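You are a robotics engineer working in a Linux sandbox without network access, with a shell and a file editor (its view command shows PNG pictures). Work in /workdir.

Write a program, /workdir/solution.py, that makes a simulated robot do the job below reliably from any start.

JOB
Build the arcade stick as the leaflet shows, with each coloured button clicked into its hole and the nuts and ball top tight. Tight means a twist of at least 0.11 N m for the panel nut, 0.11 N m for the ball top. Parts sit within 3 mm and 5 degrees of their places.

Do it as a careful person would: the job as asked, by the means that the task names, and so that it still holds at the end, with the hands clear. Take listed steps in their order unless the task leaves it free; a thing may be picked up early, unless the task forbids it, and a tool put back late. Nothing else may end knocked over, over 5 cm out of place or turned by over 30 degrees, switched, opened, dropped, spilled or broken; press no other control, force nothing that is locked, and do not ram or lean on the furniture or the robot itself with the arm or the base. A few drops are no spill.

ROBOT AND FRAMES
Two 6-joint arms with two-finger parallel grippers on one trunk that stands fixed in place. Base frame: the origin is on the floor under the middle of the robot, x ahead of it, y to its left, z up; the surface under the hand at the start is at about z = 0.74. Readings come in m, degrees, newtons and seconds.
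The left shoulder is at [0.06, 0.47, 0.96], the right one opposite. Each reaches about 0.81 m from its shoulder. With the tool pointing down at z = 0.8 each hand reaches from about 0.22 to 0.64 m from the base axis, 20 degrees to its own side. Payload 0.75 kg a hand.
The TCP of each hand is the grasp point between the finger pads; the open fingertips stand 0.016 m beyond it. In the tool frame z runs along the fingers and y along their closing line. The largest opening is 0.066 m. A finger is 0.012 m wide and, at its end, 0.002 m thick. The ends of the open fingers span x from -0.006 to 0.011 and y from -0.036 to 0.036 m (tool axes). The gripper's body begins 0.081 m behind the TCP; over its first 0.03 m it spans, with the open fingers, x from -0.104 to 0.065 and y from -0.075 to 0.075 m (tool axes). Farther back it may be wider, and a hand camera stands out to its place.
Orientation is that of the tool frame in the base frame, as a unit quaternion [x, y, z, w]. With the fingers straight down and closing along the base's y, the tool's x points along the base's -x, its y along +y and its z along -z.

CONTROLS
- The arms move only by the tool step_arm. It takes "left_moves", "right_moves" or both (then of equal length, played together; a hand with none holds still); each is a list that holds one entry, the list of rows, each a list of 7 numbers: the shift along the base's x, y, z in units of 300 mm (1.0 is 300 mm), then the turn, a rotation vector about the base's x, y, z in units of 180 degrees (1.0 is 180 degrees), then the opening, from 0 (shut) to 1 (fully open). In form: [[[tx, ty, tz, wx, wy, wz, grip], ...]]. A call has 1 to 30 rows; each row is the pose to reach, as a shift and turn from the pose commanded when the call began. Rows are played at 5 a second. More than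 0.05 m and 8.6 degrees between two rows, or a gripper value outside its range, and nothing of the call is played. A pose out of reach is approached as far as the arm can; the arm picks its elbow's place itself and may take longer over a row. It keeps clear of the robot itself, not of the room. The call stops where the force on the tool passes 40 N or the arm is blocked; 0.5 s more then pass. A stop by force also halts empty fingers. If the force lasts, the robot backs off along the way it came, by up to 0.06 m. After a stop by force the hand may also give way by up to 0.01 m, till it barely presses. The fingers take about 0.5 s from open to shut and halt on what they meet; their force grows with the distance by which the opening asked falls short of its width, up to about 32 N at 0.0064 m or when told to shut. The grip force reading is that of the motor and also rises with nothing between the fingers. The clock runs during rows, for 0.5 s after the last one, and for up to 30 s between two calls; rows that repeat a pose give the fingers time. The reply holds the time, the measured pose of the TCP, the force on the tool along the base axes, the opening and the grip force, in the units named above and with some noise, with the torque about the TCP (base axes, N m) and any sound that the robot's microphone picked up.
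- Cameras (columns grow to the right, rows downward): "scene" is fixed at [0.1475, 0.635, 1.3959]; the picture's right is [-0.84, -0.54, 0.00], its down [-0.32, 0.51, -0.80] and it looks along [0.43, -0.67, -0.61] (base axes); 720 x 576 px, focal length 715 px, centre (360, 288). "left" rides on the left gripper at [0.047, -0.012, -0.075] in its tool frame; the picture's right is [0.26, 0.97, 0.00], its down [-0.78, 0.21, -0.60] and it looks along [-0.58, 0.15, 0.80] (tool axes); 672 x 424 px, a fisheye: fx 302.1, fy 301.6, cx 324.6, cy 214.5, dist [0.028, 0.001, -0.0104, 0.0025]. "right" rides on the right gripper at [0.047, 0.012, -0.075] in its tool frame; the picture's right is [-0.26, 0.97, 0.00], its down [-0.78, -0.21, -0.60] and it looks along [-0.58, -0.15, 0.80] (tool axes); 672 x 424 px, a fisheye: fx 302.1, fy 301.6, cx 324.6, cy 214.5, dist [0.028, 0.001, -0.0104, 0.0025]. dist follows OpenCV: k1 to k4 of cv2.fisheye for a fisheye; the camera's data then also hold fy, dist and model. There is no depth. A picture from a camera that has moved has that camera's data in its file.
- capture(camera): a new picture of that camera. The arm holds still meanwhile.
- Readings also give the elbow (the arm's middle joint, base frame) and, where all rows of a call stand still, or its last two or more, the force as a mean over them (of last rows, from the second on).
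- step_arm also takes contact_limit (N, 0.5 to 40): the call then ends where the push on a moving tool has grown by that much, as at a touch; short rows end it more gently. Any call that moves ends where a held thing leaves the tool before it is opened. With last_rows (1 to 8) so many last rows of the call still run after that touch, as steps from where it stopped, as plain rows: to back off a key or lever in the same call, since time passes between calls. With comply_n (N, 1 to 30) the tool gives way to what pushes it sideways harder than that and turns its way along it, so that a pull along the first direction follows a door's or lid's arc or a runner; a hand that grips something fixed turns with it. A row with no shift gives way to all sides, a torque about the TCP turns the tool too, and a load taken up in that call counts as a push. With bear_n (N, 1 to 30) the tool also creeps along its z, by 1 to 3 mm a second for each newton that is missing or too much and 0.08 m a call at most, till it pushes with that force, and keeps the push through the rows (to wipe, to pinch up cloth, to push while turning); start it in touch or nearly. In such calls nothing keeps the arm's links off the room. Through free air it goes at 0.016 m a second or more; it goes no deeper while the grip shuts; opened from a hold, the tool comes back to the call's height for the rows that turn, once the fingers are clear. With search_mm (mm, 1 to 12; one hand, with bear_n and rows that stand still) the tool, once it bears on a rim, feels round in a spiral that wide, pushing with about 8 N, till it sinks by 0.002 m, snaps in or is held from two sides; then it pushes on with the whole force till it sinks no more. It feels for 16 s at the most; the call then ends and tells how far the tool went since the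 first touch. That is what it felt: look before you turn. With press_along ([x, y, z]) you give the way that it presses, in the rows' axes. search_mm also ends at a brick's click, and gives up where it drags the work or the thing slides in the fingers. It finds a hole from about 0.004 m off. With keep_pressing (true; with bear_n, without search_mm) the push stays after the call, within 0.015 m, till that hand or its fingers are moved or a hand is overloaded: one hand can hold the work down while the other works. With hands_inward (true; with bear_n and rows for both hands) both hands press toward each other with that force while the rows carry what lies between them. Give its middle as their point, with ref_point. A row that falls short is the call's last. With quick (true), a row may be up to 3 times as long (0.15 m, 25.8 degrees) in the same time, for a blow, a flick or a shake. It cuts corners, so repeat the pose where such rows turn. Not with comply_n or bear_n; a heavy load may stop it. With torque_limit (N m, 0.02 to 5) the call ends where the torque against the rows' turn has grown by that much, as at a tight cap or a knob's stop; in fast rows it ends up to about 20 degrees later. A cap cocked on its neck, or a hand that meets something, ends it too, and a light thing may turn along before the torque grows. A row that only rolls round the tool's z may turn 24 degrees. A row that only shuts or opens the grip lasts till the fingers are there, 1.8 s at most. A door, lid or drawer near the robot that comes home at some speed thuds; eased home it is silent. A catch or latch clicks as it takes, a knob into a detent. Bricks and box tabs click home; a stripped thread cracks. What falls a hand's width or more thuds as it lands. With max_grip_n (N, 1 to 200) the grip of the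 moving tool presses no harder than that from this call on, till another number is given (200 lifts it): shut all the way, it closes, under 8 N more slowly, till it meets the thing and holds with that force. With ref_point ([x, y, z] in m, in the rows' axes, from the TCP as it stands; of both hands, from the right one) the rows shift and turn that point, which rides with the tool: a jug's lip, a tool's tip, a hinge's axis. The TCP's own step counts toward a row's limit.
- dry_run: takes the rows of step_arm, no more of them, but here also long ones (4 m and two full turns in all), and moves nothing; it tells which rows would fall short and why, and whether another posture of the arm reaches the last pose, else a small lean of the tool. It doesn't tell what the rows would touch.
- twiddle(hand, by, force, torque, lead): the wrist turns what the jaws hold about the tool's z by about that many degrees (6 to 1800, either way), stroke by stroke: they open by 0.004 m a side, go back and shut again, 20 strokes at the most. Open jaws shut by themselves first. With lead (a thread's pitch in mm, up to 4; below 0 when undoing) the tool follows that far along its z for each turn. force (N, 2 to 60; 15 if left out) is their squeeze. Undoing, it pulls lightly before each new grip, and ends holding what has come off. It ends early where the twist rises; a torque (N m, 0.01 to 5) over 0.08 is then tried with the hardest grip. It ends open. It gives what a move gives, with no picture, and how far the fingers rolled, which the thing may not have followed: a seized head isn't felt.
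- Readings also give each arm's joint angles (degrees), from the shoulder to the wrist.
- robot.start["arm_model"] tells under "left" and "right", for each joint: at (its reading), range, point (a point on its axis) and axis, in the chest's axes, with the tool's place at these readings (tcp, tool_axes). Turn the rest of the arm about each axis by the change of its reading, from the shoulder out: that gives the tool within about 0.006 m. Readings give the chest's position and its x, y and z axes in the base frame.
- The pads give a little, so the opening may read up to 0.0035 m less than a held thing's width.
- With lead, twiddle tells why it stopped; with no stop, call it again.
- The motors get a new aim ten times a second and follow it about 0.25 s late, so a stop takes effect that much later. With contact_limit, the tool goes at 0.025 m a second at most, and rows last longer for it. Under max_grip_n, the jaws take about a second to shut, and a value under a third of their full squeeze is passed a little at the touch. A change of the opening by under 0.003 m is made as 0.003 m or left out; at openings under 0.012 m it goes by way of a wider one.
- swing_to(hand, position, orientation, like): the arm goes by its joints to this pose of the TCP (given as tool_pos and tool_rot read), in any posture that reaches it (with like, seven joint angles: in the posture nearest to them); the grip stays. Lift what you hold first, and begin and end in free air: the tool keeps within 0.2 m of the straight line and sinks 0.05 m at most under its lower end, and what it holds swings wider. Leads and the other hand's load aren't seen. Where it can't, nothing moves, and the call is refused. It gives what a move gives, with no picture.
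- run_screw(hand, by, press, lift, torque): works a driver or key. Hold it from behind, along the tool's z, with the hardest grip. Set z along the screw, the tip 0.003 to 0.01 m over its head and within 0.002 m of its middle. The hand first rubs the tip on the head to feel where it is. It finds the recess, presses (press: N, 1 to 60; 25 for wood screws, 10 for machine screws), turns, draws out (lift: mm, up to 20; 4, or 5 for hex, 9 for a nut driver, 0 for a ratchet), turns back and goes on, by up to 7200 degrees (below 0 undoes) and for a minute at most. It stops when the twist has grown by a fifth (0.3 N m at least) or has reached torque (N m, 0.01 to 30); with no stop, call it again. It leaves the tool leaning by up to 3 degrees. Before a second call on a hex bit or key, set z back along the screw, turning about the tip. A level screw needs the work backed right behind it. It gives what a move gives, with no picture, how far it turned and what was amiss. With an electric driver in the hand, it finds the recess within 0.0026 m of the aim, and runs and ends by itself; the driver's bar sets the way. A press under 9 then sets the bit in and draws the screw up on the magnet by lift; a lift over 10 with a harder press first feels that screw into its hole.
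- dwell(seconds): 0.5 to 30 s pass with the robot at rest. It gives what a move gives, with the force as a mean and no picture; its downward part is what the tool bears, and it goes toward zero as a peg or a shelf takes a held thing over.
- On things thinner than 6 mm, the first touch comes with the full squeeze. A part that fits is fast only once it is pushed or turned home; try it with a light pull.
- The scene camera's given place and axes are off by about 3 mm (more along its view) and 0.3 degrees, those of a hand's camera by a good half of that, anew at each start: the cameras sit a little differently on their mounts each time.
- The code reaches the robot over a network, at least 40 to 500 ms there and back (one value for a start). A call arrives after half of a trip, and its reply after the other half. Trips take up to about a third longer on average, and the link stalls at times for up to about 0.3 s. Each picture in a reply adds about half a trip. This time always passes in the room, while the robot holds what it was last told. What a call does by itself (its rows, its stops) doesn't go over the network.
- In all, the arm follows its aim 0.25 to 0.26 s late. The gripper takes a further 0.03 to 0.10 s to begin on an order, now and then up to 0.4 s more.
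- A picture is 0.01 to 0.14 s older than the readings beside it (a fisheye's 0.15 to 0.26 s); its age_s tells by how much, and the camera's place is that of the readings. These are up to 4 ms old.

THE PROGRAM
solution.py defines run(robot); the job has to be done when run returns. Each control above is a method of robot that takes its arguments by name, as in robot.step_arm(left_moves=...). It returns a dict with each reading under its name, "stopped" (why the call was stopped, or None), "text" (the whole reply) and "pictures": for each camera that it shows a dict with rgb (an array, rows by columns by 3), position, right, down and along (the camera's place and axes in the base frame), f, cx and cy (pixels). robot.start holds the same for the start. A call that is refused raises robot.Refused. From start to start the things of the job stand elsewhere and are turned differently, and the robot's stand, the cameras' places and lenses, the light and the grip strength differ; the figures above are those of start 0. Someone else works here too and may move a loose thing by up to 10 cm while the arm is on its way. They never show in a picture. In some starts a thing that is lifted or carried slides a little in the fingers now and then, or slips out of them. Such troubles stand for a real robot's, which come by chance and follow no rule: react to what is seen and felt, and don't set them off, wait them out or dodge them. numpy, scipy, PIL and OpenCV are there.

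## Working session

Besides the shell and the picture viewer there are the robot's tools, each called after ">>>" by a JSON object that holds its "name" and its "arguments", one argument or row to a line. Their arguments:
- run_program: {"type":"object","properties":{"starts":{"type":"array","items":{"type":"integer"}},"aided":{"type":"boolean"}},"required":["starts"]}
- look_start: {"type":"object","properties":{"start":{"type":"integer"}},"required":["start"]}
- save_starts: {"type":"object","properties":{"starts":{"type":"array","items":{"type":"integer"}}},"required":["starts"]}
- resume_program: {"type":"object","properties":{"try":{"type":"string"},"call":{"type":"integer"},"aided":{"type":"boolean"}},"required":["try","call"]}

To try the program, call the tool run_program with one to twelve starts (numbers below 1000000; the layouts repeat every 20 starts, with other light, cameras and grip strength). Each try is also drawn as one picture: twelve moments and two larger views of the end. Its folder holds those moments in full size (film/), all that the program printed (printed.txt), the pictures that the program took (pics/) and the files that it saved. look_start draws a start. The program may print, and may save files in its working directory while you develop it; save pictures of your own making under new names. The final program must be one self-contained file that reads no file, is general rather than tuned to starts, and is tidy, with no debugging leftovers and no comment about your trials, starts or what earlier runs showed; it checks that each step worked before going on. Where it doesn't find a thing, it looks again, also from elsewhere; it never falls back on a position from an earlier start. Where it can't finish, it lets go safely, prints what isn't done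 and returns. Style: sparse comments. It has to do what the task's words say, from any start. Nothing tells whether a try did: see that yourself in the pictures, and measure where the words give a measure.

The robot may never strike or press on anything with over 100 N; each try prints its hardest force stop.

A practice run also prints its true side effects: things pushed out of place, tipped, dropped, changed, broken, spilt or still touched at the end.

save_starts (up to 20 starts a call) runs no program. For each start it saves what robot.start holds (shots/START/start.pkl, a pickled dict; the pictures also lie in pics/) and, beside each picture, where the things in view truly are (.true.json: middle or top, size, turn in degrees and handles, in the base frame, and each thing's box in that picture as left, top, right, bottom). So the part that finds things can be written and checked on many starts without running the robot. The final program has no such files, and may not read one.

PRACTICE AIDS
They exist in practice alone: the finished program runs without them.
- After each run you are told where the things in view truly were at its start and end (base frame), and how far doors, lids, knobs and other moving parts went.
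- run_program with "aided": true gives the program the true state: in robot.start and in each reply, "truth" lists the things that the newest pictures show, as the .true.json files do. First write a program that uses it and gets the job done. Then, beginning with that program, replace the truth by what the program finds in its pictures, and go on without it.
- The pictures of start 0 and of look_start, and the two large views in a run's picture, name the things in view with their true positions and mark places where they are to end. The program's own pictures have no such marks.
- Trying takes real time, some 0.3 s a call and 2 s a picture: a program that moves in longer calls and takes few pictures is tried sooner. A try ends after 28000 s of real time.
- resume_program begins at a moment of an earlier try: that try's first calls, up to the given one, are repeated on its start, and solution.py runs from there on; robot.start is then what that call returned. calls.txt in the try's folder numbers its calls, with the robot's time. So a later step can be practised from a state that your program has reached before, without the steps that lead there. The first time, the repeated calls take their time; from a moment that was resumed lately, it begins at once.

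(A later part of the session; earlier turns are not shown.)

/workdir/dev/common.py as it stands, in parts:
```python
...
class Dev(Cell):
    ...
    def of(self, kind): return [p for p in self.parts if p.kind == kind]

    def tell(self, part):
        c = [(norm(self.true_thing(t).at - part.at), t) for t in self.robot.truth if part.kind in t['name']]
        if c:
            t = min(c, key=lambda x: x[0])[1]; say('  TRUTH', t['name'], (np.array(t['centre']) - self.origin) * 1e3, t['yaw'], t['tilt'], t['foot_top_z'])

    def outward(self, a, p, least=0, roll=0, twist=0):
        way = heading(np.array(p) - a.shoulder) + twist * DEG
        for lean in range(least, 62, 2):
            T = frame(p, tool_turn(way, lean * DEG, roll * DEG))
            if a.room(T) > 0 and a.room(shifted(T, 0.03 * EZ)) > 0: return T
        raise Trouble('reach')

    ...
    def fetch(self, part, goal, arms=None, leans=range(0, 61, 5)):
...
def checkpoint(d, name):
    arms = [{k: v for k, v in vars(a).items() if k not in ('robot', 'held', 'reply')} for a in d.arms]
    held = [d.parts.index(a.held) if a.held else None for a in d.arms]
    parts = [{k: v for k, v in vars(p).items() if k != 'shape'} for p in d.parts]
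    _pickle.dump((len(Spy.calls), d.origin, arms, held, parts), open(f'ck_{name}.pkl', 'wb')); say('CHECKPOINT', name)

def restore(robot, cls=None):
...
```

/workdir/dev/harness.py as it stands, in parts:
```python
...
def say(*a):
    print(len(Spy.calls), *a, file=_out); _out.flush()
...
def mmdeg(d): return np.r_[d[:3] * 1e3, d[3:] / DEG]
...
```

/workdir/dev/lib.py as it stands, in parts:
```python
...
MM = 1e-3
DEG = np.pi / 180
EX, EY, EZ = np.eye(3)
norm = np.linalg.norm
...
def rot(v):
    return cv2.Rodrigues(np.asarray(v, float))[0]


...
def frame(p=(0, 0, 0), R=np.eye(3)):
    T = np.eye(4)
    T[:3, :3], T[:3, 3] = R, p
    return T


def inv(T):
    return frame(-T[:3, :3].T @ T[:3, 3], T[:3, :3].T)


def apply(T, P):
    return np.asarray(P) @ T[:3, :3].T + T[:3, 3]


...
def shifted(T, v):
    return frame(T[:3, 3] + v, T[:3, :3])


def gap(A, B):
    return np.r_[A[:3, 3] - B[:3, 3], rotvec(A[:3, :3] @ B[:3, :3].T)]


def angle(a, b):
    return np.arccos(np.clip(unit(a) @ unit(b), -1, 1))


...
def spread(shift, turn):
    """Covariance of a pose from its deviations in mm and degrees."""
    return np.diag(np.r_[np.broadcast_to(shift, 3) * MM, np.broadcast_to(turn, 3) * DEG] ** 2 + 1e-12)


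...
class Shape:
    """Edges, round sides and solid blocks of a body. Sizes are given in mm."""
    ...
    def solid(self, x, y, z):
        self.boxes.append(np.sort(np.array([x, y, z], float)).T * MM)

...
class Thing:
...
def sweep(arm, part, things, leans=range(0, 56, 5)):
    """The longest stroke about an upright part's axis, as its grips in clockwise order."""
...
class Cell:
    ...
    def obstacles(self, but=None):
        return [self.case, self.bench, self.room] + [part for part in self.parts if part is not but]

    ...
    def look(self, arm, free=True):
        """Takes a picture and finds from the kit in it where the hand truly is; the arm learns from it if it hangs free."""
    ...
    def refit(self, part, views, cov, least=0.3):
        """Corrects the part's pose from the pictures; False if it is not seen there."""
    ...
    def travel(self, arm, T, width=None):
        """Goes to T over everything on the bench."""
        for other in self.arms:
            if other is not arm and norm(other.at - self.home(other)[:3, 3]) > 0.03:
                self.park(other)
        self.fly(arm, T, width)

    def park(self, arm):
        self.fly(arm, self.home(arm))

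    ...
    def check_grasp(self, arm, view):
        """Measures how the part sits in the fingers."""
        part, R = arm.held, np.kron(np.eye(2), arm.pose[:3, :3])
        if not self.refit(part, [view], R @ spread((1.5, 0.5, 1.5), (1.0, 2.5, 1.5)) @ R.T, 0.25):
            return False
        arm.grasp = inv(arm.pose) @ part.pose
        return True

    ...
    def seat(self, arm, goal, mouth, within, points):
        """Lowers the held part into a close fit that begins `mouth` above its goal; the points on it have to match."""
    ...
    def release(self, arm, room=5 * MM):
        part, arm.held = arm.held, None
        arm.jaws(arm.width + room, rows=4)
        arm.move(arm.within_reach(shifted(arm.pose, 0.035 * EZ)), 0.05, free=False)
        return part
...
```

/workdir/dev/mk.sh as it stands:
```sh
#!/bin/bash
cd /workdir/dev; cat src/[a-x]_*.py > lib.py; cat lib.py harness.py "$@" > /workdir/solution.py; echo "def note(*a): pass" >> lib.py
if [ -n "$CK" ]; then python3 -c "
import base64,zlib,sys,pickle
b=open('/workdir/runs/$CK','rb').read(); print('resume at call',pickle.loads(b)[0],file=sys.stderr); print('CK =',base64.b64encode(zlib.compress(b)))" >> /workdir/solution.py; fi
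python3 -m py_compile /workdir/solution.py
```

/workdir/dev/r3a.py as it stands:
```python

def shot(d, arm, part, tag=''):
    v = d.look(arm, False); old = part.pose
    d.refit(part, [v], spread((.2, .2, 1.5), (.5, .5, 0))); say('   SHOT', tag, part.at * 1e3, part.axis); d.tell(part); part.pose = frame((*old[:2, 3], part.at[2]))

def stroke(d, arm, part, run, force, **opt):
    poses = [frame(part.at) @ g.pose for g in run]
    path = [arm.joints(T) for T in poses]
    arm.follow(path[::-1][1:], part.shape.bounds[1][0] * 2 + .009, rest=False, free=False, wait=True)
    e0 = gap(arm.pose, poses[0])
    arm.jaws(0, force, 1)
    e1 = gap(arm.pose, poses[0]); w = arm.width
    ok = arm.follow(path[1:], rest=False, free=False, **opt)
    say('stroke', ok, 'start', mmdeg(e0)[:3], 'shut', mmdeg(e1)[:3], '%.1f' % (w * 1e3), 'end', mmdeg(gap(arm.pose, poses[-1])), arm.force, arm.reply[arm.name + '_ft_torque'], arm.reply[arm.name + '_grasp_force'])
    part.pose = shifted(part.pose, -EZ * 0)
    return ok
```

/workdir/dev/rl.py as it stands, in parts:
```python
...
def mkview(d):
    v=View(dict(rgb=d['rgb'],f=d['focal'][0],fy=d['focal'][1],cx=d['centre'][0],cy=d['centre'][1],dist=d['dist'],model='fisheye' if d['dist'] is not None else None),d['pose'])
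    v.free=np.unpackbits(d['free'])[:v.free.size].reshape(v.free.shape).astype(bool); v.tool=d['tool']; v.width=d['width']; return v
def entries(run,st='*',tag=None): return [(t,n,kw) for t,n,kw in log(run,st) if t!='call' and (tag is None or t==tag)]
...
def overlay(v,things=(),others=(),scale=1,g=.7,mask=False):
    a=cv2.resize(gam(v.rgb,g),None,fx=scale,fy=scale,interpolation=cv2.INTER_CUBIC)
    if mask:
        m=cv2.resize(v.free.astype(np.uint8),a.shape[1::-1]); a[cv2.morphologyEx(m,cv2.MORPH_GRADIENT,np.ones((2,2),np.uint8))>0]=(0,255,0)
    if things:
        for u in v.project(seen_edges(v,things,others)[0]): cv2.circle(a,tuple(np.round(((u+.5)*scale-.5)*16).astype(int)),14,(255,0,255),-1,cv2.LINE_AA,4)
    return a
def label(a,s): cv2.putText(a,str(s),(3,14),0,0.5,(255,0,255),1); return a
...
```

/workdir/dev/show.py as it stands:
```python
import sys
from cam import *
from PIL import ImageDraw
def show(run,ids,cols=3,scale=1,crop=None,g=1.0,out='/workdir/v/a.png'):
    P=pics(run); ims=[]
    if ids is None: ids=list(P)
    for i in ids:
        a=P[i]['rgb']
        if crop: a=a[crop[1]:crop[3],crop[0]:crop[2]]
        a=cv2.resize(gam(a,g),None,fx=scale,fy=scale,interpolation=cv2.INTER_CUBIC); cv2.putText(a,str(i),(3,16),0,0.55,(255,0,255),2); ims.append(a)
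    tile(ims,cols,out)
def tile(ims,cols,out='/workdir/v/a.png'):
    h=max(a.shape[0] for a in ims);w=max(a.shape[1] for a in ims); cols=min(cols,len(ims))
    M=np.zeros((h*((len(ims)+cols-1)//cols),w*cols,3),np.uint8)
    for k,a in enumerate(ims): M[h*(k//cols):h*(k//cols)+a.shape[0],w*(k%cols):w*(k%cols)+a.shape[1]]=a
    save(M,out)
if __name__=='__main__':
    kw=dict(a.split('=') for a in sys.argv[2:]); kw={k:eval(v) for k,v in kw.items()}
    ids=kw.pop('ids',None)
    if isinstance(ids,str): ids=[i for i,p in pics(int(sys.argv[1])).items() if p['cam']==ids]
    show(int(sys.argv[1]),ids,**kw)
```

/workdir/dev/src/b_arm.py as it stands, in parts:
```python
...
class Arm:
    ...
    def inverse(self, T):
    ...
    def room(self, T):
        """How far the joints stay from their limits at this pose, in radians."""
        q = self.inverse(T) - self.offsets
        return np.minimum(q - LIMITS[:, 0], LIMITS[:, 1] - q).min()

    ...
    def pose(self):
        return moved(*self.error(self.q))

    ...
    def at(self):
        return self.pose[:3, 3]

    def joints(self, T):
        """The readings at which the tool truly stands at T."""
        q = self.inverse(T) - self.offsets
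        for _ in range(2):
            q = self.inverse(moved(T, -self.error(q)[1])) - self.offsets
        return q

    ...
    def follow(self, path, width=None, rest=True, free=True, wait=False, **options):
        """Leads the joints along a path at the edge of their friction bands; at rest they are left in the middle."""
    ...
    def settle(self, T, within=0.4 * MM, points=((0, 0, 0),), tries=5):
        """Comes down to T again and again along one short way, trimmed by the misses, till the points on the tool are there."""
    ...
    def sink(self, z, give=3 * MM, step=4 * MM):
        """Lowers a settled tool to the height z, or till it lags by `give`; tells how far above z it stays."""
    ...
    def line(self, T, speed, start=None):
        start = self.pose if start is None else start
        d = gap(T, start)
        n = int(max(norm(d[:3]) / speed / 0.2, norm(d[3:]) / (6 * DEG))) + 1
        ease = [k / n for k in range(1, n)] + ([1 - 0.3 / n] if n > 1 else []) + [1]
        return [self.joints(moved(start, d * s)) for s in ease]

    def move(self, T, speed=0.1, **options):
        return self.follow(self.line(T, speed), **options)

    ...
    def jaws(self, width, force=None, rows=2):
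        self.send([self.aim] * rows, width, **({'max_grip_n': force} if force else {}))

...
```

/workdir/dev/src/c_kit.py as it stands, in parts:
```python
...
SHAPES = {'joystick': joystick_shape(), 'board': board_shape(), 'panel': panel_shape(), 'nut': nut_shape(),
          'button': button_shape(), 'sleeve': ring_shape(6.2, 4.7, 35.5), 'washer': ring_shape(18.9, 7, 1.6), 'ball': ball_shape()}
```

```bash
cd /workdir; grep -v -E " settle | look " runs/026*/out.txt | cut -c1-175
```

```text
357 reach
360   refit joystick [-0.64  1.28  0.03 -0.03  0.06 -0.  ] n 88 sh 0.37 sd [0.46 0.49 0.27 0.45 0.45 0.  ] -> [  3.07  70.22 755.82]
360 SHAFT [  1.27  71.38 843.79] [-0.02  0.01  1.  ]
360 sleeve [-0.1  -0.07  0.8 ]
360 PLAN sleeve right cost 0.93 lean 30
363   refit sleeve [-8.59  0.47 -0.06  0.    0.02 -0.01] n 72 sh 0.12 sd [0.33 0.27 0.3  0.3  0.3  2.  ] -> [-112.42  -73.98  800.51]
366 sink [-107.06  -74.73  853.38] lag 0.8 [0.4 0.6 1.3]
367 sink [-106.9   -74.87  847.27] lag 0.5 [0.3 1.3 2.9]
368 sink [-106.07  -75.09  840.75] lag -0.0 [2.  0.1 1.8]
368   at pick err [ 0.51 -0.31  0.25  0.38 -0.13 -0.13] 0.0002478738954994064
369   shut width 0.0 of 13.0 4.6
371   refit sleeve [ 1.82  0.28  1.88  0.16 -1.08  0.01] n 29 sh 0.08 sd [1.09 0.46 1.09 1.17 2.4  1.39] -> [-100.82  -71.86  829.94]
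371 strain inf
374   refit sleeve [ 0.03 -0.23  0.   -0.2  -0.08  0.08] n 30 sh 0.04 sd [1.03 1.11 1.5  2.01 1.83 1.38] -> [  1.95  71.53 862.3 ]
377   refit sleeve [-0.07 -0.07 -0.11 -0.04  0.04 -0.  ] n 31 sh 0.06 sd [0.79 0.91 1.11 2.01 1.79 1.39] -> [  1.17  70.97 851.92]
377 CHECKPOINT sleeve
379   refit sleeve [-0.02  0.02 -0.03  0.02  0.01 -0.01] n 31 sh 0.08 sd [0.8  0.9  1.1  2.   1.8  1.39] -> [  1.54  71.07 847.35]
379 seat 0 off 0.44 [ 0.3  -0.33 35.38  0.    0.12 -0.2 ]
380 sink [  1.27  68.53 885.4 ] lag 2.8 [0.8 0.9 1.8]
381 sink [  0.68  67.52 878.73] lag -1.3 [2.1 2.2 1.6]
382 sink [  1.09  67.84 878.63] lag 1.8 [-0.2 -0.5  1.3]
383 sink [  0.99  67.93 874.43] lag 0.3 [0.4 1.2 0.7]
384 sink [  1.66  68.53 873.72] lag 2.6 [0.3 1.1 2. ]
385 sink [  1.06  67.59 867.64] lag -0.9 [1.6 1.6 1.3]
386 sink [  1.35  67.9  867.23] lag 1.8 [-0.8 -1.   1.2]
387 sink [  1.48  67.95 864.52] lag 1.8 [-3.3 -3.9  3.6]
388 sink [  2.66  68.95 864.5 ] lag 4.5 [-0.5 -0.1  8.9]
388 sunk 15.270734017753028 [ 2.81  1.4  14.32  0.7  -0.47 -0.15]
388 SEAT True
389   TRUTH shaft sleeve [-101.  -72.  768.] 0.0 0 [0.75, 0.785]
392   refit sleeve [ 1.82 -1.61  0.51  0.05  0.13  0.01] n 27 sh 0.44 sd [0.66 0.7  1.17 0.89 0.86 1.  ] -> [  3.04  69.78 800.51]
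392   TRUTH shaft sleeve [-101.  -72.  768.] 0.0 0 [0.75, 0.785]
392 ball [-0.17 -0.32  0.75]
392 PLAN ball right cost 1.07 lean 30
395   refit ball [ 1.51 -1.38 -0.11 -0.   -0.   -0.  ] n 58 sh 0.58 sd [0.16 0.12 0.28 0.3  0.3  2.  ] -> [-167.49 -317.38  749.89]
398 sink [-159.66 -312.21  795.92] lag -0.2 [0.3 0.7 1.2]
399 sink [-159.69 -312.4   789.95] lag -0.2 [0.8 0.5 2.4]
400 sink [-159.79 -312.49  784.69] lag 0.6 [0.8 1.  2.2]
401 sink [-160.24 -312.9   777.48] lag -0.7 [-0.5 -0.3  2.2]
402 sink [-160.43 -313.09  774.71] lag -0.2 [-0.8 -0.2  1.8]
402   at pick err [-0.38 -0.01  0.43  0.17  0.06  0.11] 0.0004317397212633134
403   shut width 33.5 of 35.0 19.9
405   refit ball [ 0.57 -0.22 -3.14  0.01 -0.01  0.  ] n 57 sh 0.78 sd [0.08 0.11 0.34 1.6  2.23 1.4 ] -> [-164.24 -315.96  773.35]
405 strain 0.9253143817273641
409   refit ball [-0.01 -0.1   1.19 -0.    0.    0.  ] n 57 sh 0.73 sd [0.08 0.11 0.34 1.83 2.05 1.4 ] -> [  0.34  70.42 856.98]
413   refit ball [-0.02  0.01  0.04 -0.    0.    0.  ] n 57 sh 0.74 sd [0.08 0.13 0.35 1.83 2.05 1.39] -> [  1.15  71.46 851.23]
413 CHECKPOINT ball
419 OFF (0, 0) rel [ 0.15  0.25  8.64  0.01 -0.02 -0.19]
420 sink [ -4.28  66.21 871.35] lag 0.2 [1.4 2.8 0.9]
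421 sink [ -4.46  66.15 869.46] lag 0.3 [1.5 1.9 0.8]
422 sink [ -3.98  66.63 868.94] lag 1.7 [2.8 3.8 4.9]
423 sink [ -3.67  67.38 869.21] lag 3.7 [3.4 4.7 7.6]
423   BLOCK rel [ 1.02  1.61  4.76  0.4  -0.47  0.06]
425 OFF (1, 0) rel [ 0.97  0.25  9.63  0.23  0.04 -0.01]
426 sink [ -3.28  66.22 873.73] lag 1.6 [0.6 0.9 1.9]
427 sink [ -3.09  66.03 871.63] lag 1.3 [-1.4 -0.6  1.4]
428 sink [ -3.    66.24 869.21] lag 0.6 [2.2 3.7 3.4]
429 sink [ -2.59  66.76 869.2 ] lag 2.5 [2.7 3.5 4.8]
430 sink [ -1.91  67.18 868.98] lag 3.9 [2.2 4.3 7.3]
430   BLOCK rel [ 2.69  1.54  4.54  0.65 -0.29  0.12]
438 OFF (-1, 0) rel [-1.32  0.46  9.35  0.11 -0.2   0.27]
439 sink [ -5.45  65.44 871.25] lag -0.6 [-3.2 -4.4  1.6]
440 sink [ -4.66  65.46 868.13] lag -1.6 [1.2 2.  4.3]
441 sink [ -4.48  65.54 868.12] lag 0.6 [-1.  -0.3  4.5]
442 sink [ -3.75  66.22 868.4 ] lag 2.8 [2.9 2.8 7.8]
443 sink [ -3.57  66.32 868.39] lag 4.4 [1.6 2.8 9.9]
443   BLOCK rel [ 1.15  0.62  3.97  0.5  -0.6   0.33]
449 OFF (0, 1) rel [-0.27  1.12  9.16 -0.04 -0.28  0.04]
450 sink [ -4.42  66.45 870.77] lag -0.9 [-3.2 -3.5  0. ]
451 sink [ -3.86  67.24 870.44] lag 0.9 [1.5 2.  1.7]
452 sink [ -4.    67.29 869.75] lag 2.1 [-2.  -2.2  0.9]
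453 sink [ -3.3   67.73 869.21] lag 3.2 [2.  2.5 4.3]
453   BLOCK rel [ 1.38  1.91  4.75  0.27 -0.46  0.11]
461 OFF (0, -1) rel [-1.07 -2.05  5.97 -0.38  0.27  0.1 ]
462 sink [ -5.33  64.15 870.56] lag 2.0 [-4.4 -4.8 -3.2]
463 sink [ -4.58  64.84 870.05] lag 3.2 [ 1.9  3.1 -0.4]
463   BLOCK rel [-0.17 -1.13  5.51 -0.07  0.11  0.13]
471 OFF (2, 0) rel [ 4.51  2.45 19.44  0.95 -0.75 -0.17]
472 sink [  0.4   68.52 883.68] lag 1.9 [-1.  -0.5 14.4]
473 sink [  0.56  68.3  883.57] lag 3.5 [-0.4  0.1 15.9]
473   BLOCK rel [ 5.51  2.97 19.29  1.36 -1.01 -0.05]
481 OFF (0, 2) rel [-0.99 -0.23  3.56 -0.56  0.41  0.03]
482 sink [ -4.98  65.98 867.88] lag 1.7 [-4.3 -5.6  1.3]
483 sink [ -3.58  67.   868.04] lag 3.6 [0.8 0.7 3.3]
483   BLOCK rel [ 0.85  0.99  3.5  -0.1   0.08  0.02]
487 OFF (0, 0) rel [-0.04  0.14  8.71 -0.07  0.11  0.09]
488 sink [ -4.21  66.27 872.75] lag 1.5 [-1.5 -2.1  0.1]
489 sink [ -4.09  66.3  870.45] lag 1.0 [-2.5 -3.6  0.9]
490 sink [ -4.03  66.48 868.03] lag 0.4 [-4.2 -5.7  0.4]
491 sink [ -3.07  66.97 868.11] lag 2.4 [2.1 3.2 6.6]
492 sink [ -2.4   67.46 868.11] lag 4.1 [2.1 3.2 6.4]
492   BLOCK rel [ 2.27  1.73  3.67  0.42 -0.47  0.24]
493 CHECKPOINT on
495   refit ball [ 0.03 -0.02 -1.13  0.    0.    0.  ] n 80 sh 0.15 sd [0.17 0.13 0.77 0.5  0.5  0.  ] -> [  3.56  73.09 840.53]
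495    SHOT released [  3.53  73.11 841.67] [-0.01 -0.01  1.  ]
```

```bash
cd /workdir/dev; sed -n '/^453/,/^481/p' ../runs/026*/out.txt | cut -c1-150; cat > t50.py <<'E'
from rl import *
ims=[]
for t,n,kw in entries(26,tag='look'):
    if n in (360,389,413,493,495):
        v=mkview(kw['view']); ims.append(label(overlay(v,g=1),f'{n}'))
tile(ims[-4:],2)
E
python3 t50.py
```

```text
453 sink [ -3.3   67.73 869.21] lag 3.2 [2.  2.5 4.3]
453   BLOCK rel [ 1.38  1.91  4.75  0.27 -0.46  0.11]
454 settle 0 [ 0.21 -0.26  5.37  0.21 -0.18 -0.07] [ 0.3  -0.17  5.41]
455 settle 1 [ 0.88  0.52  5.18  0.29 -0.23 -0.09] [1.   0.64 5.23]
456 settle 2 [ 0.58  0.9   4.97  0.08 -0.55  0.02] [0.84 0.94 5.03]
457 settle 3 [ 1.18  0.53  3.46  0.21 -0.43  0.14] [1.37 0.64 3.52]
458 settle 4 [ 0.79  0.13  2.47  0.13 -0.2   0.18] [0.86 0.21 2.5 ]
459 settle 5 [ 0.59  0.36  1.06  0.29 -0.19 -0.08] [0.69 0.48 1.11]
460 settle 6 [ 0.69  0.23  4.97  0.19 -0.17 -0.1 ] [0.78 0.3  5.  ]
461 settle 7 [ 0.94  0.89  2.97  0.38 -0.27 -0.1 ] [1.07 1.05 3.03]
461 OFF (0, -1) rel [-1.07 -2.05  5.97 -0.38  0.27  0.1 ]
462 sink [ -5.33  64.15 870.56] lag 2.0 [-4.4 -4.8 -3.2]
463 sink [ -4.58  64.84 870.05] lag 3.2 [ 1.9  3.1 -0.4]
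463   BLOCK rel [-0.17 -1.13  5.51 -0.07  0.11  0.13]
464 settle 0 [-0.37 -0.99 -9.9  -0.34  0.43 -0.25] [-0.54 -1.17 -9.98]
465 settle 1 [-1.55 -1.42 -9.79 -0.66  0.55 -0.01] [-1.8  -1.72 -9.91]
466 settle 2 [-1.58 -1.54 -9.68 -0.57  0.72 -0.22] [-1.89 -1.83 -9.81]
467 settle 3 [-1.36 -1.52 -9.7  -0.48  0.58  0.1 ] [-1.64 -1.73 -9.8 ]
468 settle 4 [-1.5  -1.7  -9.37 -0.86  1.1  -0.29] [-1.98 -2.13 -9.56]
469 settle 5 [-0.07 -1.61 -9.41 -0.43  0.5  -0.22] [-0.28 -1.83 -9.5 ]
470 settle 6 [-0.41 -1.59 -9.38 -0.78  0.62  0.01] [-0.7  -1.95 -9.52]
471 settle 7 [ -2.15  -2.03 -10.27  -0.95   0.75   0.17] [ -2.51  -2.45 -10.44]
471 OFF (2, 0) rel [ 4.51  2.45 19.44  0.95 -0.75 -0.17]
472 sink [  0.4   68.52 883.68] lag 1.9 [-1.  -0.5 14.4]
473 sink [  0.56  68.3  883.57] lag 3.5 [-0.4  0.1 15.9]
473   BLOCK rel [ 5.51  2.97 19.29  1.36 -1.01 -0.05]
474 settle 0 [ 0.05  2.13  5.64  0.49 -0.6   0.37] [0.29 2.39 5.75]
475 settle 1 [-0.85  1.01  5.36  0.31 -0.07  0.06] [-0.82  1.16  5.4 ]
476 settle 2 [-0.14  2.12  5.56  0.4  -0.6   0.06] [0.14 2.32 5.65]
477 settle 3 [-0.66  1.    5.56  0.16  0.04  0.27] [-0.71  1.11  5.57]
478 settle 4 [ 0.84  1.91  5.66  0.46 -0.6   0.05] [1.11 2.12 5.76]
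479 settle 5 [-0.33  1.72  5.66  0.29 -0.18  0.05] [-0.25  1.86  5.7 ]
480 settle 6 [ 0.61  2.    5.44  0.63 -0.59  0.22] [0.86 2.31 5.55]
481 settle 7 [ 0.8   1.98  5.35  0.56 -0.41 -0.03] [0.99 2.23 5.44]
```

View /workdir/v/a.png

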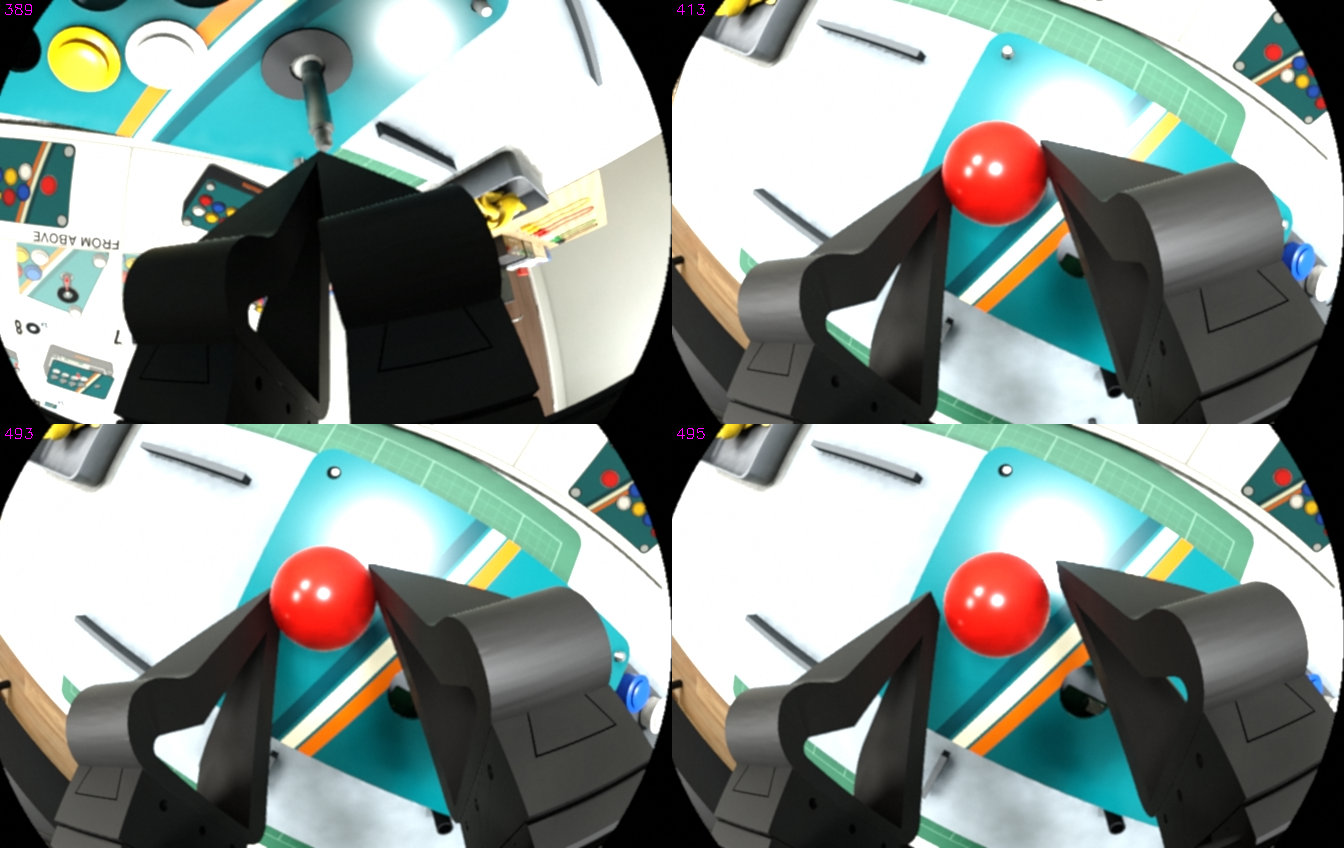

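```bash
cd /workdir/dev; cat > r8.py <<'E'

def shaft(d, arm, views):
    j = d.of('joystick')[0]; j.pose = frame((.002, .07, .757))
    d.refit(j, views, spread((1.5, 1.5, .3), (.5, .5, 0)), .2); top = apply(j.pose, (0, 0, .088)); say('SHAFT', top * 1e3, j.axis)
    return top

def turns(d, arm, goal, p):
    runs = [[]]
    for a in range(180, -181, -5):
        T = goal @ frame(R=rot(EZ * a * DEG)) @ inv(arm.grasp)
        if min(arm.room(T), arm.room(shifted(T, 0.03 * EZ))) > 3 * DEG and (not runs[-1] or norm(arm.inverse(T) - last) < .5): runs[-1].append(goal @ frame(R=rot(EZ * a * DEG))); last = arm.inverse(T)
        else: runs.append([])
    return max(runs, key=len)

def run(robot):
    d = restore(robot); arm = d.right
    d.bench.shape = Shape(); d.bench.shape.solid((-204.5, 94.5), (-329.6, 329.6), (740, 749.7)); d.bench.shape.line((0,0,700),(1,0,700))
    def find():
        views = []
        for p, least, roll, twist in (((-.005, .06, .875), 30, 0, -20), ((-.01, .055, .87), 45, 0, 30), ((-.02, .05, .865), 45, 180, 0)):
            try: d.travel(arm, d.outward(arm, p, least, roll, twist), .05); views.append(d.look(arm))
            except Trouble as t: say(t)
        return shaft(d, arm, views)
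    top = find()
    p = d.of('sleeve')[0]; p.pose = frame((-.101, -.072, .75))
    arm, goal = d.fetch(p, frame((*top[:2], .845)), [arm]); goal[2, 3] = .8
    run = turns(d, arm, shifted(goal, .03 * EZ), p); goal = shifted(run[len(run) // 2], -.03 * EZ); mouth = .045
    d.travel(arm, shifted(goal @ inv(arm.grasp), (mouth + .012) * EZ)); d.check_grasp(arm, d.look(arm))
    arm.settle(shifted(goal @ inv(arm.grasp), (mouth + .006) * EZ), 1 * MM, [arm.grasp[:3, 3]], 4); d.check_grasp(arm, d.look(arm))
    checkpoint(d, 'sleeve')
    say('SEAT', d.seat(arm, shifted(goal, .02 * EZ), mouth - .02, .5 * MM, [(0, 0, 0)])); d.look(arm, False); d.tell(p)
    d.release(arm); p.pose = goal; v = d.look(arm); d.refit(p, [v], spread((1, 1, 3), 1)); d.tell(p)
    top = find()
    p = Thing('ball', SHAPES['ball'], frame((-.1675, -.317, .75))); d.parts.append(p)
    arm, goal = d.fetch(p, frame((*top[:2], .842)), [arm])
    run = turns(d, arm, goal, p); goal = run[0]; say('RUN', len(run))
    d.travel(arm, shifted(goal @ inv(arm.grasp), .015 * EZ)); d.check_grasp(arm, d.look(arm))
    arm.settle(shifted(goal @ inv(arm.grasp), .009 * EZ), 1 * MM, [arm.grasp[:3, 3]], 4); d.check_grasp(arm, d.look(arm))
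    arm.settle(shifted(goal @ inv(arm.grasp), .006 * EZ), .4 * MM, [arm.grasp[:3, 3]], 8); say('rel', mmdeg(gap(p.pose, goal)))
    checkpoint(d, 'ball')
    arm.sink((goal @ inv(arm.grasp))[2, 3] - .004, 2 * MM, 2 * MM); say('  BLOCK rel', mmdeg(gap(p.pose, goal)))
    z = p.at[2] - goal[2, 3]
    arm.follow([arm.joints(shifted(g, z * EZ) @ inv(arm.grasp)) for g in run[1:]], free=False); say('  TURNED rel', mmdeg(gap(p.pose, run[-1])), arm.force)
    d.look(arm, False)
    z0 = arm.at[2]; arm.move(shifted(arm.pose, .006 * EZ), .02, free=False); say('  PULL', (arm.at[2] - z0) * 1e3, arm.force)
    arm.move(shifted(run[-1], z * EZ) @ inv(arm.grasp), .02, free=False); say('  back', mmdeg(gap(p.pose, run[-1])), arm.force)
    arm.held = None; arm.jaws(.044, rows=3); p.pose = frame((*top[:2], p.at[2]))
    def shot(tag):
        v = d.look(arm, False); d.refit(p, [v], spread((1.5, 1.5, 1.5), 0)); say('   SHOT', tag, p.at * 1e3)
    shot('released'); checkpoint(d, 'on')
    run = sweep(arm, p, d.obstacles(p)); say(len(run), angle(run[0].pose[:3, 2], -EZ) / DEG)
    arm.move(shifted(arm.pose, .035 * EZ))
    T = frame(p.at) @ run[-1].pose
    d.travel(arm, shifted(T, .03 * EZ), .044); arm.move(T, .03); stops = 0
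    for k in range(45):
        ok = stroke(d, arm, p, run, 15, torque_limit=0.15)
        if k % 4 == 0 or not ok: arm.jaws(.044, rows=1); shot(k); p.pose = frame(p.at)
        stops += not ok
        if stops == 3: break
    arm.jaws(.044, rows=1); arm.move(shifted(arm.pose, .035 * EZ)); d.park(arm)
E
CK=022_start2/ck_washer.pkl ./mk.sh common.py r3a.py r8.py
```

```text
resume at call 352
```

>>> {"name": "resume_program", "arguments": {
  "try": "022_start2",
  "call": 352,
  "aided": true
}}

```text
start 2: the program ran to its end; ended at 1274 s after 209 calls; force stops 0; side effects: none; picture: runs/027_start2/film.png
truly, at the start (base frame, m): encoder board middle [0.35, 0.08, 0.766], turned -90.0 degrees; joystick unit middle [0.306, -0.05, 0.794], turned 67.0 degrees; top panel middle [0.465, 0.228, 0.765], turned 0.0 degrees; shaft sleeve middle [0.504, -0.152, 0.768], turned -178.0 degrees; dust washer middle [0.333, -0.175, 0.761], turned -90.0 degrees; panel nut middle [0.385, -0.175, 0.756], turned 0.0 degrees; panel nut middle [0.397, -0.241, 0.756], turned -33.0 degrees; panel nut middle [0.439, -0.336, 0.756], turned -9.0 degrees; panel nut middle [0.394, -0.303, 0.756], turned -156.0 degrees; blue arcade button middle [0.554, -0.368, 0.755], turned -128.0 degrees; red arcade button middle [0.497, -0.358, 0.755], turned -70.0 degrees; yellow arcade button middle [0.511, -0.246, 0.765], turned -90.0 degrees; white arcade button middle [0.563, -0.246, 0.765], turned -90.0 degrees; white arcade button middle [0.459, -0.192, 0.765], turned -90.0 degrees; yellow arcade button middle [0.511, -0.192, 0.765], turned -90.0 degrees; blue arcade button middle [0.563, -0.192, 0.765], turned -90.0 degrees
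truly, at the end (base frame, m): joystick unit middle [0.503, 0.061, 0.801], turned 91.0 degrees; top panel middle [0.501, -0.009, 0.801], turned -90.0 degrees; shaft sleeve middle [0.503, 0.061, 0.82], turned 67.0 degrees; dust washer middle [0.504, 0.061, 0.804], turned -3.0 degrees; panel nut middle [0.386, -0.174, 0.756], turned 0.0 degrees; panel nut middle [0.398, -0.24, 0.756], turned -33.0 degrees; panel nut middle [0.44, -0.335, 0.756], turned -9.0 degrees; panel nut middle [0.395, -0.302, 0.756], turned -156.0 degrees; blue arcade button middle [0.554, -0.368, 0.755], turned -128.0 degrees; red arcade button middle [0.497, -0.358, 0.755], turned -70.0 degrees; yellow arcade button middle [0.533, -0.029, 0.795], turned -101.0 degrees; white arcade button middle [0.564, -0.245, 0.765], turned -90.0 degrees; white arcade button middle [0.521, 0.005, 0.795], turned -23.0 degrees; yellow arcade button middle [0.512, -0.191, 0.765], turned -90.0 degrees; blue arcade button middle [0.564, -0.191, 0.765], turned -90.0 degrees; red arcade button middle [0.419, -0.391, 0.755], turned -149.0 degrees
```

```bash
cd /workdir; grep -v -E " settle | look " runs/027*/out.txt | cut -c1-175 | awk '/stroke/{n++; if(n%4!=1 && $3=="True") next} {print}'
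```

```text
360 reach
360   refit joystick [-1.75 -0.32  0.16 -0.12 -0.07 -0.  ] n 89 sh 0.53 sd [0.21 0.26 0.21 0.4  0.4  0.  ] -> [  0.31  69.58 757.16]
360 SHAFT [  0.2   69.77 845.16] [-0.  0.  1.]
360 PLAN sleeve right cost 0.98 lean 35
364   refit sleeve [-1.75 -0.53 -0.01 -0.07 -0.01  0.  ] n 62 sh 0.55 sd [0.38 0.16 0.29 0.25 0.29 2.  ] -> [-102.75  -72.55  749.99]
368 sink [-107.42  -71.93  801.09] lag 0.1 [0.5 0.3 1.6]
369 sink [-107.03  -72.12  794.79] lag -0.2 [ 0.1 -0.7  2.6]
370 sink [-107.21  -72.7   789.97] lag 0.2 [-1.  -0.7  1.7]
370   at pick err [-0.09 -0.97  0.44 -0.08 -0.02 -0.2 ] 0.00043971634619621724
371   shut width 12.2 of 13.0 12.2
373   refit sleeve [ 0.19 -0.15 -0.01 -0.12 -1.58 -0.07] n 55 sh 0.66 sd [0.65 0.23 0.43 0.56 0.88 1.29] -> [-102.45  -71.96  776.18]
376   refit sleeve [ 0.39 -0.46  0.02  0.51 -0.67  0.08] n 56 sh 0.74 sd [0.5  0.45 0.48 0.68 0.62 1.3 ] -> [ -0.47  68.69 854.65]
381   refit sleeve [ 0.34  0.29 -0.37 -0.24  0.16  0.01] n 55 sh 0.76 sd [0.52 0.49 0.53 0.71 0.64 1.3 ] -> [  1.19  70.96 852.11]
381 CHECKPOINT sleeve
385   refit sleeve [ 0.45  0.36 -0.53 -0.44  0.51 -0.04] n 56 sh 0.76 sd [0.45 0.42 0.41 0.71 0.59 1.29] -> [  0.43  69.75 845.37]
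385 seat 0 off 0.23 [ 0.23 -0.02 25.37 -0.3   0.42  0.02]
386 sink [ -1.92  66.89 885.54] lag 2.5 [1.1 0.8 2.6]
387 sink [ -1.59  67.05 883.02] lag 2.6 [0.6 0.3 2.2]
388 sink [ -1.91  66.64 877.94] lag 0.1 [-0.5 -0.3  2. ]
389 sink [ -1.68  67.17 876.79] lag 1.9 [0.1 2.  1.3]
390 sink [ -1.72  66.94 871.89] lag -0.3 [1.4 2.2 0.8]
391 sink [ -1.47  67.22 869.96] lag 0.9 [0.4 1.1 2.6]
392 sink [ -1.77  66.53 865.54] lag -0.7 [-2.5 -2.4  0.8]
393 sink [ -1.65  66.59 863.72] lag 0.6 [1.5 0.5 1.8]
394 sink [ -1.56  66.78 861.72] lag 1.5 [-0.8  0.7  2.3]
395 sink [ -1.96  66.61 857.79] lag -0.6 [-3.4 -2.8  0.4]
395 sunk -1.876277831040496 [ 0.85  0.32 -2.9  -0.17  0.32  0.07]
395 SEAT True
396   TRUTH shaft sleeve [  2.  70. 836.] 60.0 2 [0.818, 0.854]
399   refit sleeve [0.76 0.02 4.59 0.34 0.48 0.  ] n 43 sh 0.74 sd [0.58 0.52 0.83 0.73 0.79 1.  ] -> [  0.81  69.9  804.59]
399   TRUTH shaft sleeve [  3.  70. 823.] 60.0 1 [0.805, 0.841]
402 odd 30 37.52092793876303
405 reach
405   refit joystick [-1.43 -0.54 -0.03  0.03 -0.12 -0.  ] n 21 sh 0.45 sd [0.57 0.45 0.26 0.48 0.48 0.  ] -> [  0.66  69.48 756.97]
405 SHAFT [  0.48  69.44 844.97] [-0. -0.  1.]
405 PLAN ball right cost 1.07 lean 30
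408   refit ball [ 0.07 -0.06 -0.12 -0.    0.   -0.  ] n 58 sh 0.58 sd [0.17 0.13 0.28 0.3  0.3  2.  ] -> [-167.43 -317.06  749.88]
412 sink [-160.47 -313.93  795.92] lag 0.1 [-1.1 -0.3  1.5]
413 sink [-160.28 -314.01  790.05] lag 0.3 [0.5 0.5 1.9]
414 sink [-160.22 -313.72  784.3 ] lag 0.5 [-0.3  0.5  2. ]
415 sink [-160.92 -314.1   777.22] lag -0.7 [-1.5 -0.2  1.2]
416 sink [-160.95 -314.4   774.69] lag -0.2 [-2.  -0.8  1.7]
416   at pick err [-0.97 -1.64  0.42 -0.16  0.23  0.12] 0.00041942460438537665
417   shut width 33.5 of 35.0 19.8
419   refit ball [ 0.64 -0.98 -2.98  0.01 -0.03 -0.  ] n 57 sh 0.70 sd [0.1  0.12 0.36 1.59 2.24 1.4 ] -> [-163.54 -315.45  774.34]
419 RUN 3
423   refit ball [-0.09  0.03  0.67  0.   -0.   -0.  ] n 57 sh 0.75 sd [0.08 0.11 0.35 1.84 2.05 1.39] -> [ -0.26  68.57 854.06]
426 odd 31 31.343150923421607
426   refit ball [ 0.    0.4   1.02 -0.   -0.    0.  ] n 57 sh 0.72 sd [0.08 0.11 0.33 1.83 2.05 1.39] -> [  1.38  70.01 852.22]
431 rel [-0.13 -0.07  7.33  0.17 -0.08  0.16]
431 CHECKPOINT ball
432 sink [ -4.3   64.28 873.38] lag 0.2 [-0.2  0.7  1.1]
433 sink [ -4.11  64.5  872.37] lag 1.2 [0.2 1.4 1.7]
434 sink [ -3.6   64.41 870.66] lag 1.3 [0.4 1.3 1.1]
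435 sink [ -3.54  64.79 868.15] lag 0.6 [2.7 2.4 4.9]
436 sink [ -3.32  65.11 868.15] lag 2.5 [-0.7 -0.7  5.4]
436   BLOCK rel [ 1.37  1.11  0.37  0.53 -0.49  0.41]
437   TURNED rel [-1.16 -0.24  0.65  0.05  0.12  0.08] [-4.2 -7.1 -2.8]
439   PULL 0.5132149362013783 [6.4 8.2 0.2]
440   back [-0.82  0.18  0.67  0.15  0.04 -0.1 ] [-2.5 -4.   0. ]
442   refit ball [-0.86  0.29 -0.44 -0.    0.    0.  ] n 80 sh 0.76 sd [0.06 0.1  0.29 0.   0.   0.  ] -> [ -0.39  69.73 842.23]
442    SHOT released [ -0.39  69.73 842.23]
442 CHECKPOINT on
442 17 40.00000000000001
450 stroke True start [-0.11 -1.66 -5.14] shut [-0.03 -1.98 -5.05] 33.8 end [-1.24 -0.23 -4.77  0.06  0.69 -0.02] [-4.25 -8.    0.25] [0.16, 0.02, 0.06] 13.5
452   refit ball [ 2.99  0.21  0.87  0.   -0.    0.  ] n 80 sh 0.77 sd [0.28 0.07 0.1  0.   0.   0.  ] -> [  2.61  69.93 843.1 ]
452    SHOT 0 [  2.61  69.93 843.1 ]
464 stroke True start [ 0.68 -2.12 -5.69] shut [ 0.79 -1.89 -5.  ] 33.8 end [-1.26 -0.66 -4.73 -0.54  0.28  0.53] [-2.46 -3.84  0.77] [-0.11, 0.13, 0.05] 13.2
466   refit ball [-0.09  0.18 -0.87 -0.   -0.   -0.  ] n 82 sh 0.75 sd [0.28 0.07 0.1  0.   0.   0.  ] -> [  2.52  70.11 842.23]
466    SHOT 4 [  2.52  70.11 842.23]
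478 stroke True start [-0.04 -2.42 -5.  ] shut [-0.81 -1.32 -5.32] 33.7 end [-2.29  0.13 -5.27 -0.5   0.52  0.14] [-4.98 -8.    0.79] [0.13, 0.01, 0.15] 13.7
480   refit ball [-0.17 -0.12 -0.74 -0.   -0.   -0.  ] n 82 sh 0.74 sd [0.29 0.07 0.09 0.   0.   0.  ] -> [  2.35  69.99 841.49]
480    SHOT 8 [  2.35  69.99 841.49]
492 stroke True start [ 0.23 -1.61 -5.36] shut [-0.48 -1.39 -5.18] 33.7 end [-1.73  0.04 -5.11 -0.64  0.25  0.6 ] [-5.45 -9.16  1.56] [0.05, 0.03, 0.07] 13.8
494   refit ball [ 0.36  0.03 -1.08  0.   -0.   -0.  ] n 80 sh 0.75 sd [0.28 0.07 0.1  0.   0.   0.  ] -> [  2.72  70.03 840.41]
494    SHOT 12 [  2.72  70.03 840.41]
506 stroke True start [-0.33 -1.59 -4.98] shut [-0.53 -0.67 -4.61] 33.8 end [-1.25 -0.15 -4.56 -0.45  0.38  0.59] [-3.66 -6.51  1.33] [-0.11, 0.06, 0.05] 13.8
508   refit ball [ 0.01  0.16 -0.86 -0.    0.   -0.  ] n 81 sh 0.74 sd [0.28 0.07 0.1  0.   0.   0.  ] -> [  2.73  70.19 839.55]
508    SHOT 16 [  2.73  70.19 839.55]
520 stroke True start [ 0.27 -1.94 -5.52] shut [ 0.2  -1.05 -5.05] 33.5 end [-0.78 -0.62 -4.89 -0.64  0.37  0.72] [-5.18 -8.54  1.34] [0.02, 0.0, 0.1] 13.8
522   refit ball [-0.23  0.04 -0.81  0.    0.    0.  ] n 82 sh 0.72 sd [0.27 0.07 0.1  0.   0.   0.  ] -> [  2.5   70.22 838.74]
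522    SHOT 20 [  2.5   70.22 838.74]
534 stroke True start [ -0.34  -2.14 -10.7 ] shut [ -0.87  -2.08 -11.19] 32.3 end [-3.36 -0.07 -9.75 -0.83  0.68  0.42] [-5.25 -9.3  -0.26] [0.07, 0.05, 0.06] 13.7
536   refit ball [ 0.25 -0.42 -0.92  0.   -0.    0.  ] n 76 sh 0.72 sd [0.29 0.07 0.11 0.   0.   0.  ] -> [  2.75  69.8  837.81]
536    SHOT 24 [  2.75  69.8  837.81]
545    >> step_arm stopped in row 5 (right hand): the torque grew by the amount asked; the commanded pose is now the measured one []
545 stroke False start [-0.15 -1.44 -5.41] shut [ 0.15 -0.2  -5.12] 33.8 end [ 1.32 -4.59 -3.96 -0.9  -0.31 64.73] [-5.8 -5.6 -0.9] [0.04, -0.13, -0.07] 14.3
547   refit ball [-0.97  1.44 -0.23  0.   -0.   -0.  ] n 79 sh 0.74 sd [0.14 0.25 0.12 0.   0.   0.  ] -> [  1.78  71.24 837.58]
547    SHOT 27 [  1.78  71.24 837.58]
550    >> step_arm stopped in row 10 (right hand): the held thing left the tool; the commanded pose is now the measured one []
550 stroke False start [ 3.27  2.96 10.06] shut [ 2.41  4.44 10.47] 33.2 end [ 8.6   0.86 20.72  0.55 -2.45 34.28] [2.5 3.3 0.3] [-0.03, 0.13, -0.02] 16.4
552   refit ball [ 1.8   1.53 -2.57  0.    0.   -0.  ] n 80 sh 0.75 sd [0.19 0.15 0.15 0.   0.   0.  ] -> [  3.58  72.76 835.01]
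552    SHOT 28 [  3.58  72.76 835.01]
555    >> step_arm stopped in row 3 (right hand): the torque grew by the amount asked; the commanded pose is now the measured one []
555 stroke False start [ 1.46  2.13 11.61] shut [ 0.57  2.92 11.6 ] 33.5 end [ 5.47 -1.38 11.77  1.2  -0.39 78.74] [-8.4 -6.9 -2.5] [-0.01, -0.21, -0.25] 12.6
557   refit ball [-2.17  0.98  1.77  0.    0.    0.  ] n 80 sh 0.66 sd [0.06 0.25 0.17 0.   0.   0.  ] -> [  1.41  73.74 836.79]
557    SHOT 29 [  1.41  73.74 836.79]
```

```bash
cd /workdir; grep -l "stroke" runs/*/out.txt; grep -h -E "stroke|SHOT" runs/020*/out.txt runs/021*/out.txt | awk '/stroke/{ $0=$1" "$3" "substr($0,index($0,"end"))} {print}' | cut -c1-130 | tail -48; grep -E "^54[4-9]|^55[0-3]" runs/027*/out.txt | grep look | cut -c1-100
```

```text
runs/019_start2/out.txt
runs/020_start2/out.txt
runs/025_start2/out.txt
runs/027_start2/out.txt
318 True end [-0.68 -1.48 -1.5  -0.2   0.02 -0.01] [ 5.76  3.19 -7.21] [0.0, 0.09, 0.11] 11.2
321 True end [-0.55 -1.08 -1.5  -0.36  0.01  0.06] [ 4.99  2.35 -6.13] [-0.02, 0.12, 0.14] 11.4
324 True end [-0.56 -1.37 -2.19 -0.57  0.32  0.22] [ 5.63  2.74 -8.97] [0.04, 0.07, 0.03] 11.5
327 True end [-0.58 -1.42 -1.35 -0.35  0.08  0.06] [ 3.81  1.68 -5.23] [-0.05, 0.2, 0.12] 11.1
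330 True end [-0.38 -1.34 -1.83 -0.44  0.11  0.49] [ 5.33  2.98 -6.85] [-0.01, 0.04, 0.11] 11.0
333 True end [-0.31 -0.6  -1.6  -0.42 -0.08  0.07] [ 5.04  3.12 -7.44] [-0.01, 0.07, 0.07] 11.2
336 True end [-0.56 -1.64 -1.39 -0.36  0.14  0.48] [ 4.45  1.95 -6.61] [0.04, 0.05, 0.05] 11.3
339 True end [-0.41 -0.71 -1.81 -0.14  0.24  0.03] [ 5.    3.09 -6.96] [0.07, 0.03, 0.04] 11.1
341    SHOT 32 [ -63.88 -104.06  805.55] [0.01 0.01 1.  ]
344 True end [-0.58 -1.58 -1.85 -0.42  0.01 -0.03] [ 4.37  1.91 -5.92] [-0.03, 0.05, 0.17] 10.6
347 True end [-0.68 -0.59 -2.03 -0.45  0.02  0.18] [ 7.02  4.69 -8.8 ] [0.07, 0.09, 0.1] 11.9
350 True end [-0.48 -0.53 -1.54 -0.48  0.09  0.45] [ 7.06  4.7  -8.29] [0.0, 0.05, 0.09] 10.7
353 True end [-0.48 -0.77 -1.5  -0.38 -0.03 -0.06] [ 5.96  4.15 -6.96] [-0.01, 0.05, 0.07] 12.0
356 True end [-0.47 -0.94 -1.64 -0.04 -0.    0.19] [ 5.    2.8  -6.81] [0.0, 0.03, 0.11] 11.9
359 True end [-0.66 -1.39 -1.05 -0.47  0.1   0.03] [ 4.79  2.55 -6.73] [0.02, 0.06, 0.13] 11.6
362 True end [-0.56 -1.   -2.03 -0.47  0.3   0.12] [ 5.5   3.26 -8.21] [0.01, 0.06, 0.16] 11.9
365 True end [-0.46 -0.77 -1.79 -0.4  -0.08  0.1 ] [ 6.41  3.87 -7.48] [0.01, 0.07, 0.09] 12.1
367    SHOT 40 [ -63.99 -104.    804.43] [0.   0.01 1.  ]
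370 True end [-0.67 -1.11 -1.73 -0.37  0.09  0.22] [ 5.09  2.77 -6.82] [0.04, 0.09, 0.12] 10.6
373 True end [-0.58 -1.28 -0.9  -0.19  0.13 -0.06] [ 4.26  1.67 -6.43] [-0.07, 0.03, 0.08] 11.4
376 True end [-0.66 -0.89 -1.49 -0.44  0.12 -0.01] [ 4.95  2.77 -6.49] [0.02, 0.11, 0.11] 11.9
379 True end [-0.6  -0.82 -1.55 -0.41  0.16  0.05] [ 5.16  2.59 -6.48] [-0.04, 0.15, 0.12] 11.7
382 True end [-0.77 -1.37 -1.8  -0.1   0.03  0.26] [ 5.25  2.88 -7.08] [0.01, 0.07, 0.14] 11.4
385 True end [-0.95 -1.69 -0.82 -0.4   0.15  0.04] [ 4.49  1.82 -6.27] [0.01, 0.09, 0.14] 11.4
388 True end [-0.96 -0.88 -1.58 -0.33  0.21  0.11] [ 6.19  4.78 -8.57] [0.14, -0.05, 0.1] 11.6
391 True end [-0.8  -0.08  0.06 -0.29 -0.16  0.36] [ 6.5   4.48 -7.95] [0.08, 0.04, 0.08] 11.9
393    SHOT 48 [ -64.11 -103.98  803.94] [-0.  0.  1.]
396 True end [-1.07 -1.61 -0.64 -0.26  0.04  0.47] [ 4.82  1.86 -5.97] [-0.05, 0.0, 0.19] 10.9
399 True end [-1.16 -2.07 -1.01 -0.26 -0.13  0.6 ] [ 3.86  1.29 -6.03] [0.02, 0.06, 0.23] 10.3
402 True end [-0.7  -0.42 -0.59 -0.39 -0.23  0.72] [ 4.28  2.25 -5.83] [-0.01, 0.03, 0.2] 10.6
404    SHOT 51 [ -63.86 -104.04  803.63] [0.   0.01 1.  ]
408    SHOT  [ -64.01 -104.08  803.15] [-0. -0.  1.]
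412 True end [-0.66  0.02  0.03  0.16  0.16  0.14] [4.2  4.24 0.22] [0.03, -0.02, 0.07] 5.9
414    SHOT 5 [ -63.98 -104.15  802.76] [-0.  0.  1.]
417 True end [-0.59  0.09 -0.27  0.13  0.22  0.13] [ 4.75  4.94 -0.22] [0.0, 0.02, 0.02] 3.7
419    SHOT 5 [ -63.99 -104.16  802.82] [-0.  0.  1.]
422 True end [-0.68  0.1  -0.46  0.14  0.21  0.57] [5.49 4.8  0.16] [0.05, -0.03, 0.07] 7.2
424    SHOT 8 [ -63.98 -104.18  802.69] [-0.  0.  1.]
427 True end [-0.56  0.3   0.07  0.19  0.02  0.72] [5.89 5.45 0.12] [-0.15, 0.02, 0.12] 11.2
429    SHOT 12 [ -63.97 -104.06  802.68] [-0.  0.  1.]
432 True end [-0.98  0.17 -0.23  0.18  0.19  1.17] [6.21 5.56 0.05] [-0.18, 0.06, 0.19] 15.8
434    SHOT 16 [ -63.99 -104.1   802.65] [-0.  0.  1.]
437 True end [-1.    0.34 -0.51 -0.03  0.24  1.71] [5.41 4.68 0.37] [-0.09, -0.01, 0.21] 20.1
439    SHOT 20 [ -64.   -104.01  802.51] [-0.  0.  1.]
442 True end [-1.17  0.36  0.64  0.15  0.26  0.96] [ 2.82  3.2  -0.88] [-0.01, 0.0, 0.18] 20.3
444    SHOT 32 [ -64.02 -104.05  802.59] [-0.  0.  1.]
447 True end [-0.97  0.29  0.07  0.12 -0.05  0.94] [4.3  3.93 0.19] [0.12, 0.0, 0.17] 19.5
449    SHOT 32 [ -64.   -103.97  802.47] [-0.  0.  1.]
547 look right [ -1.27  64.34 860.67] innov [-0.29 -1.16  0.1   0.08  0.12 -0.2 ] n 146 sh 0.70 sd [
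552 look right [  3.79  72.29 884.52] innov [ 0.74  0.52 -1.73  0.22 -0.25  0.02] n 89 sh 0.74 sd [1
```

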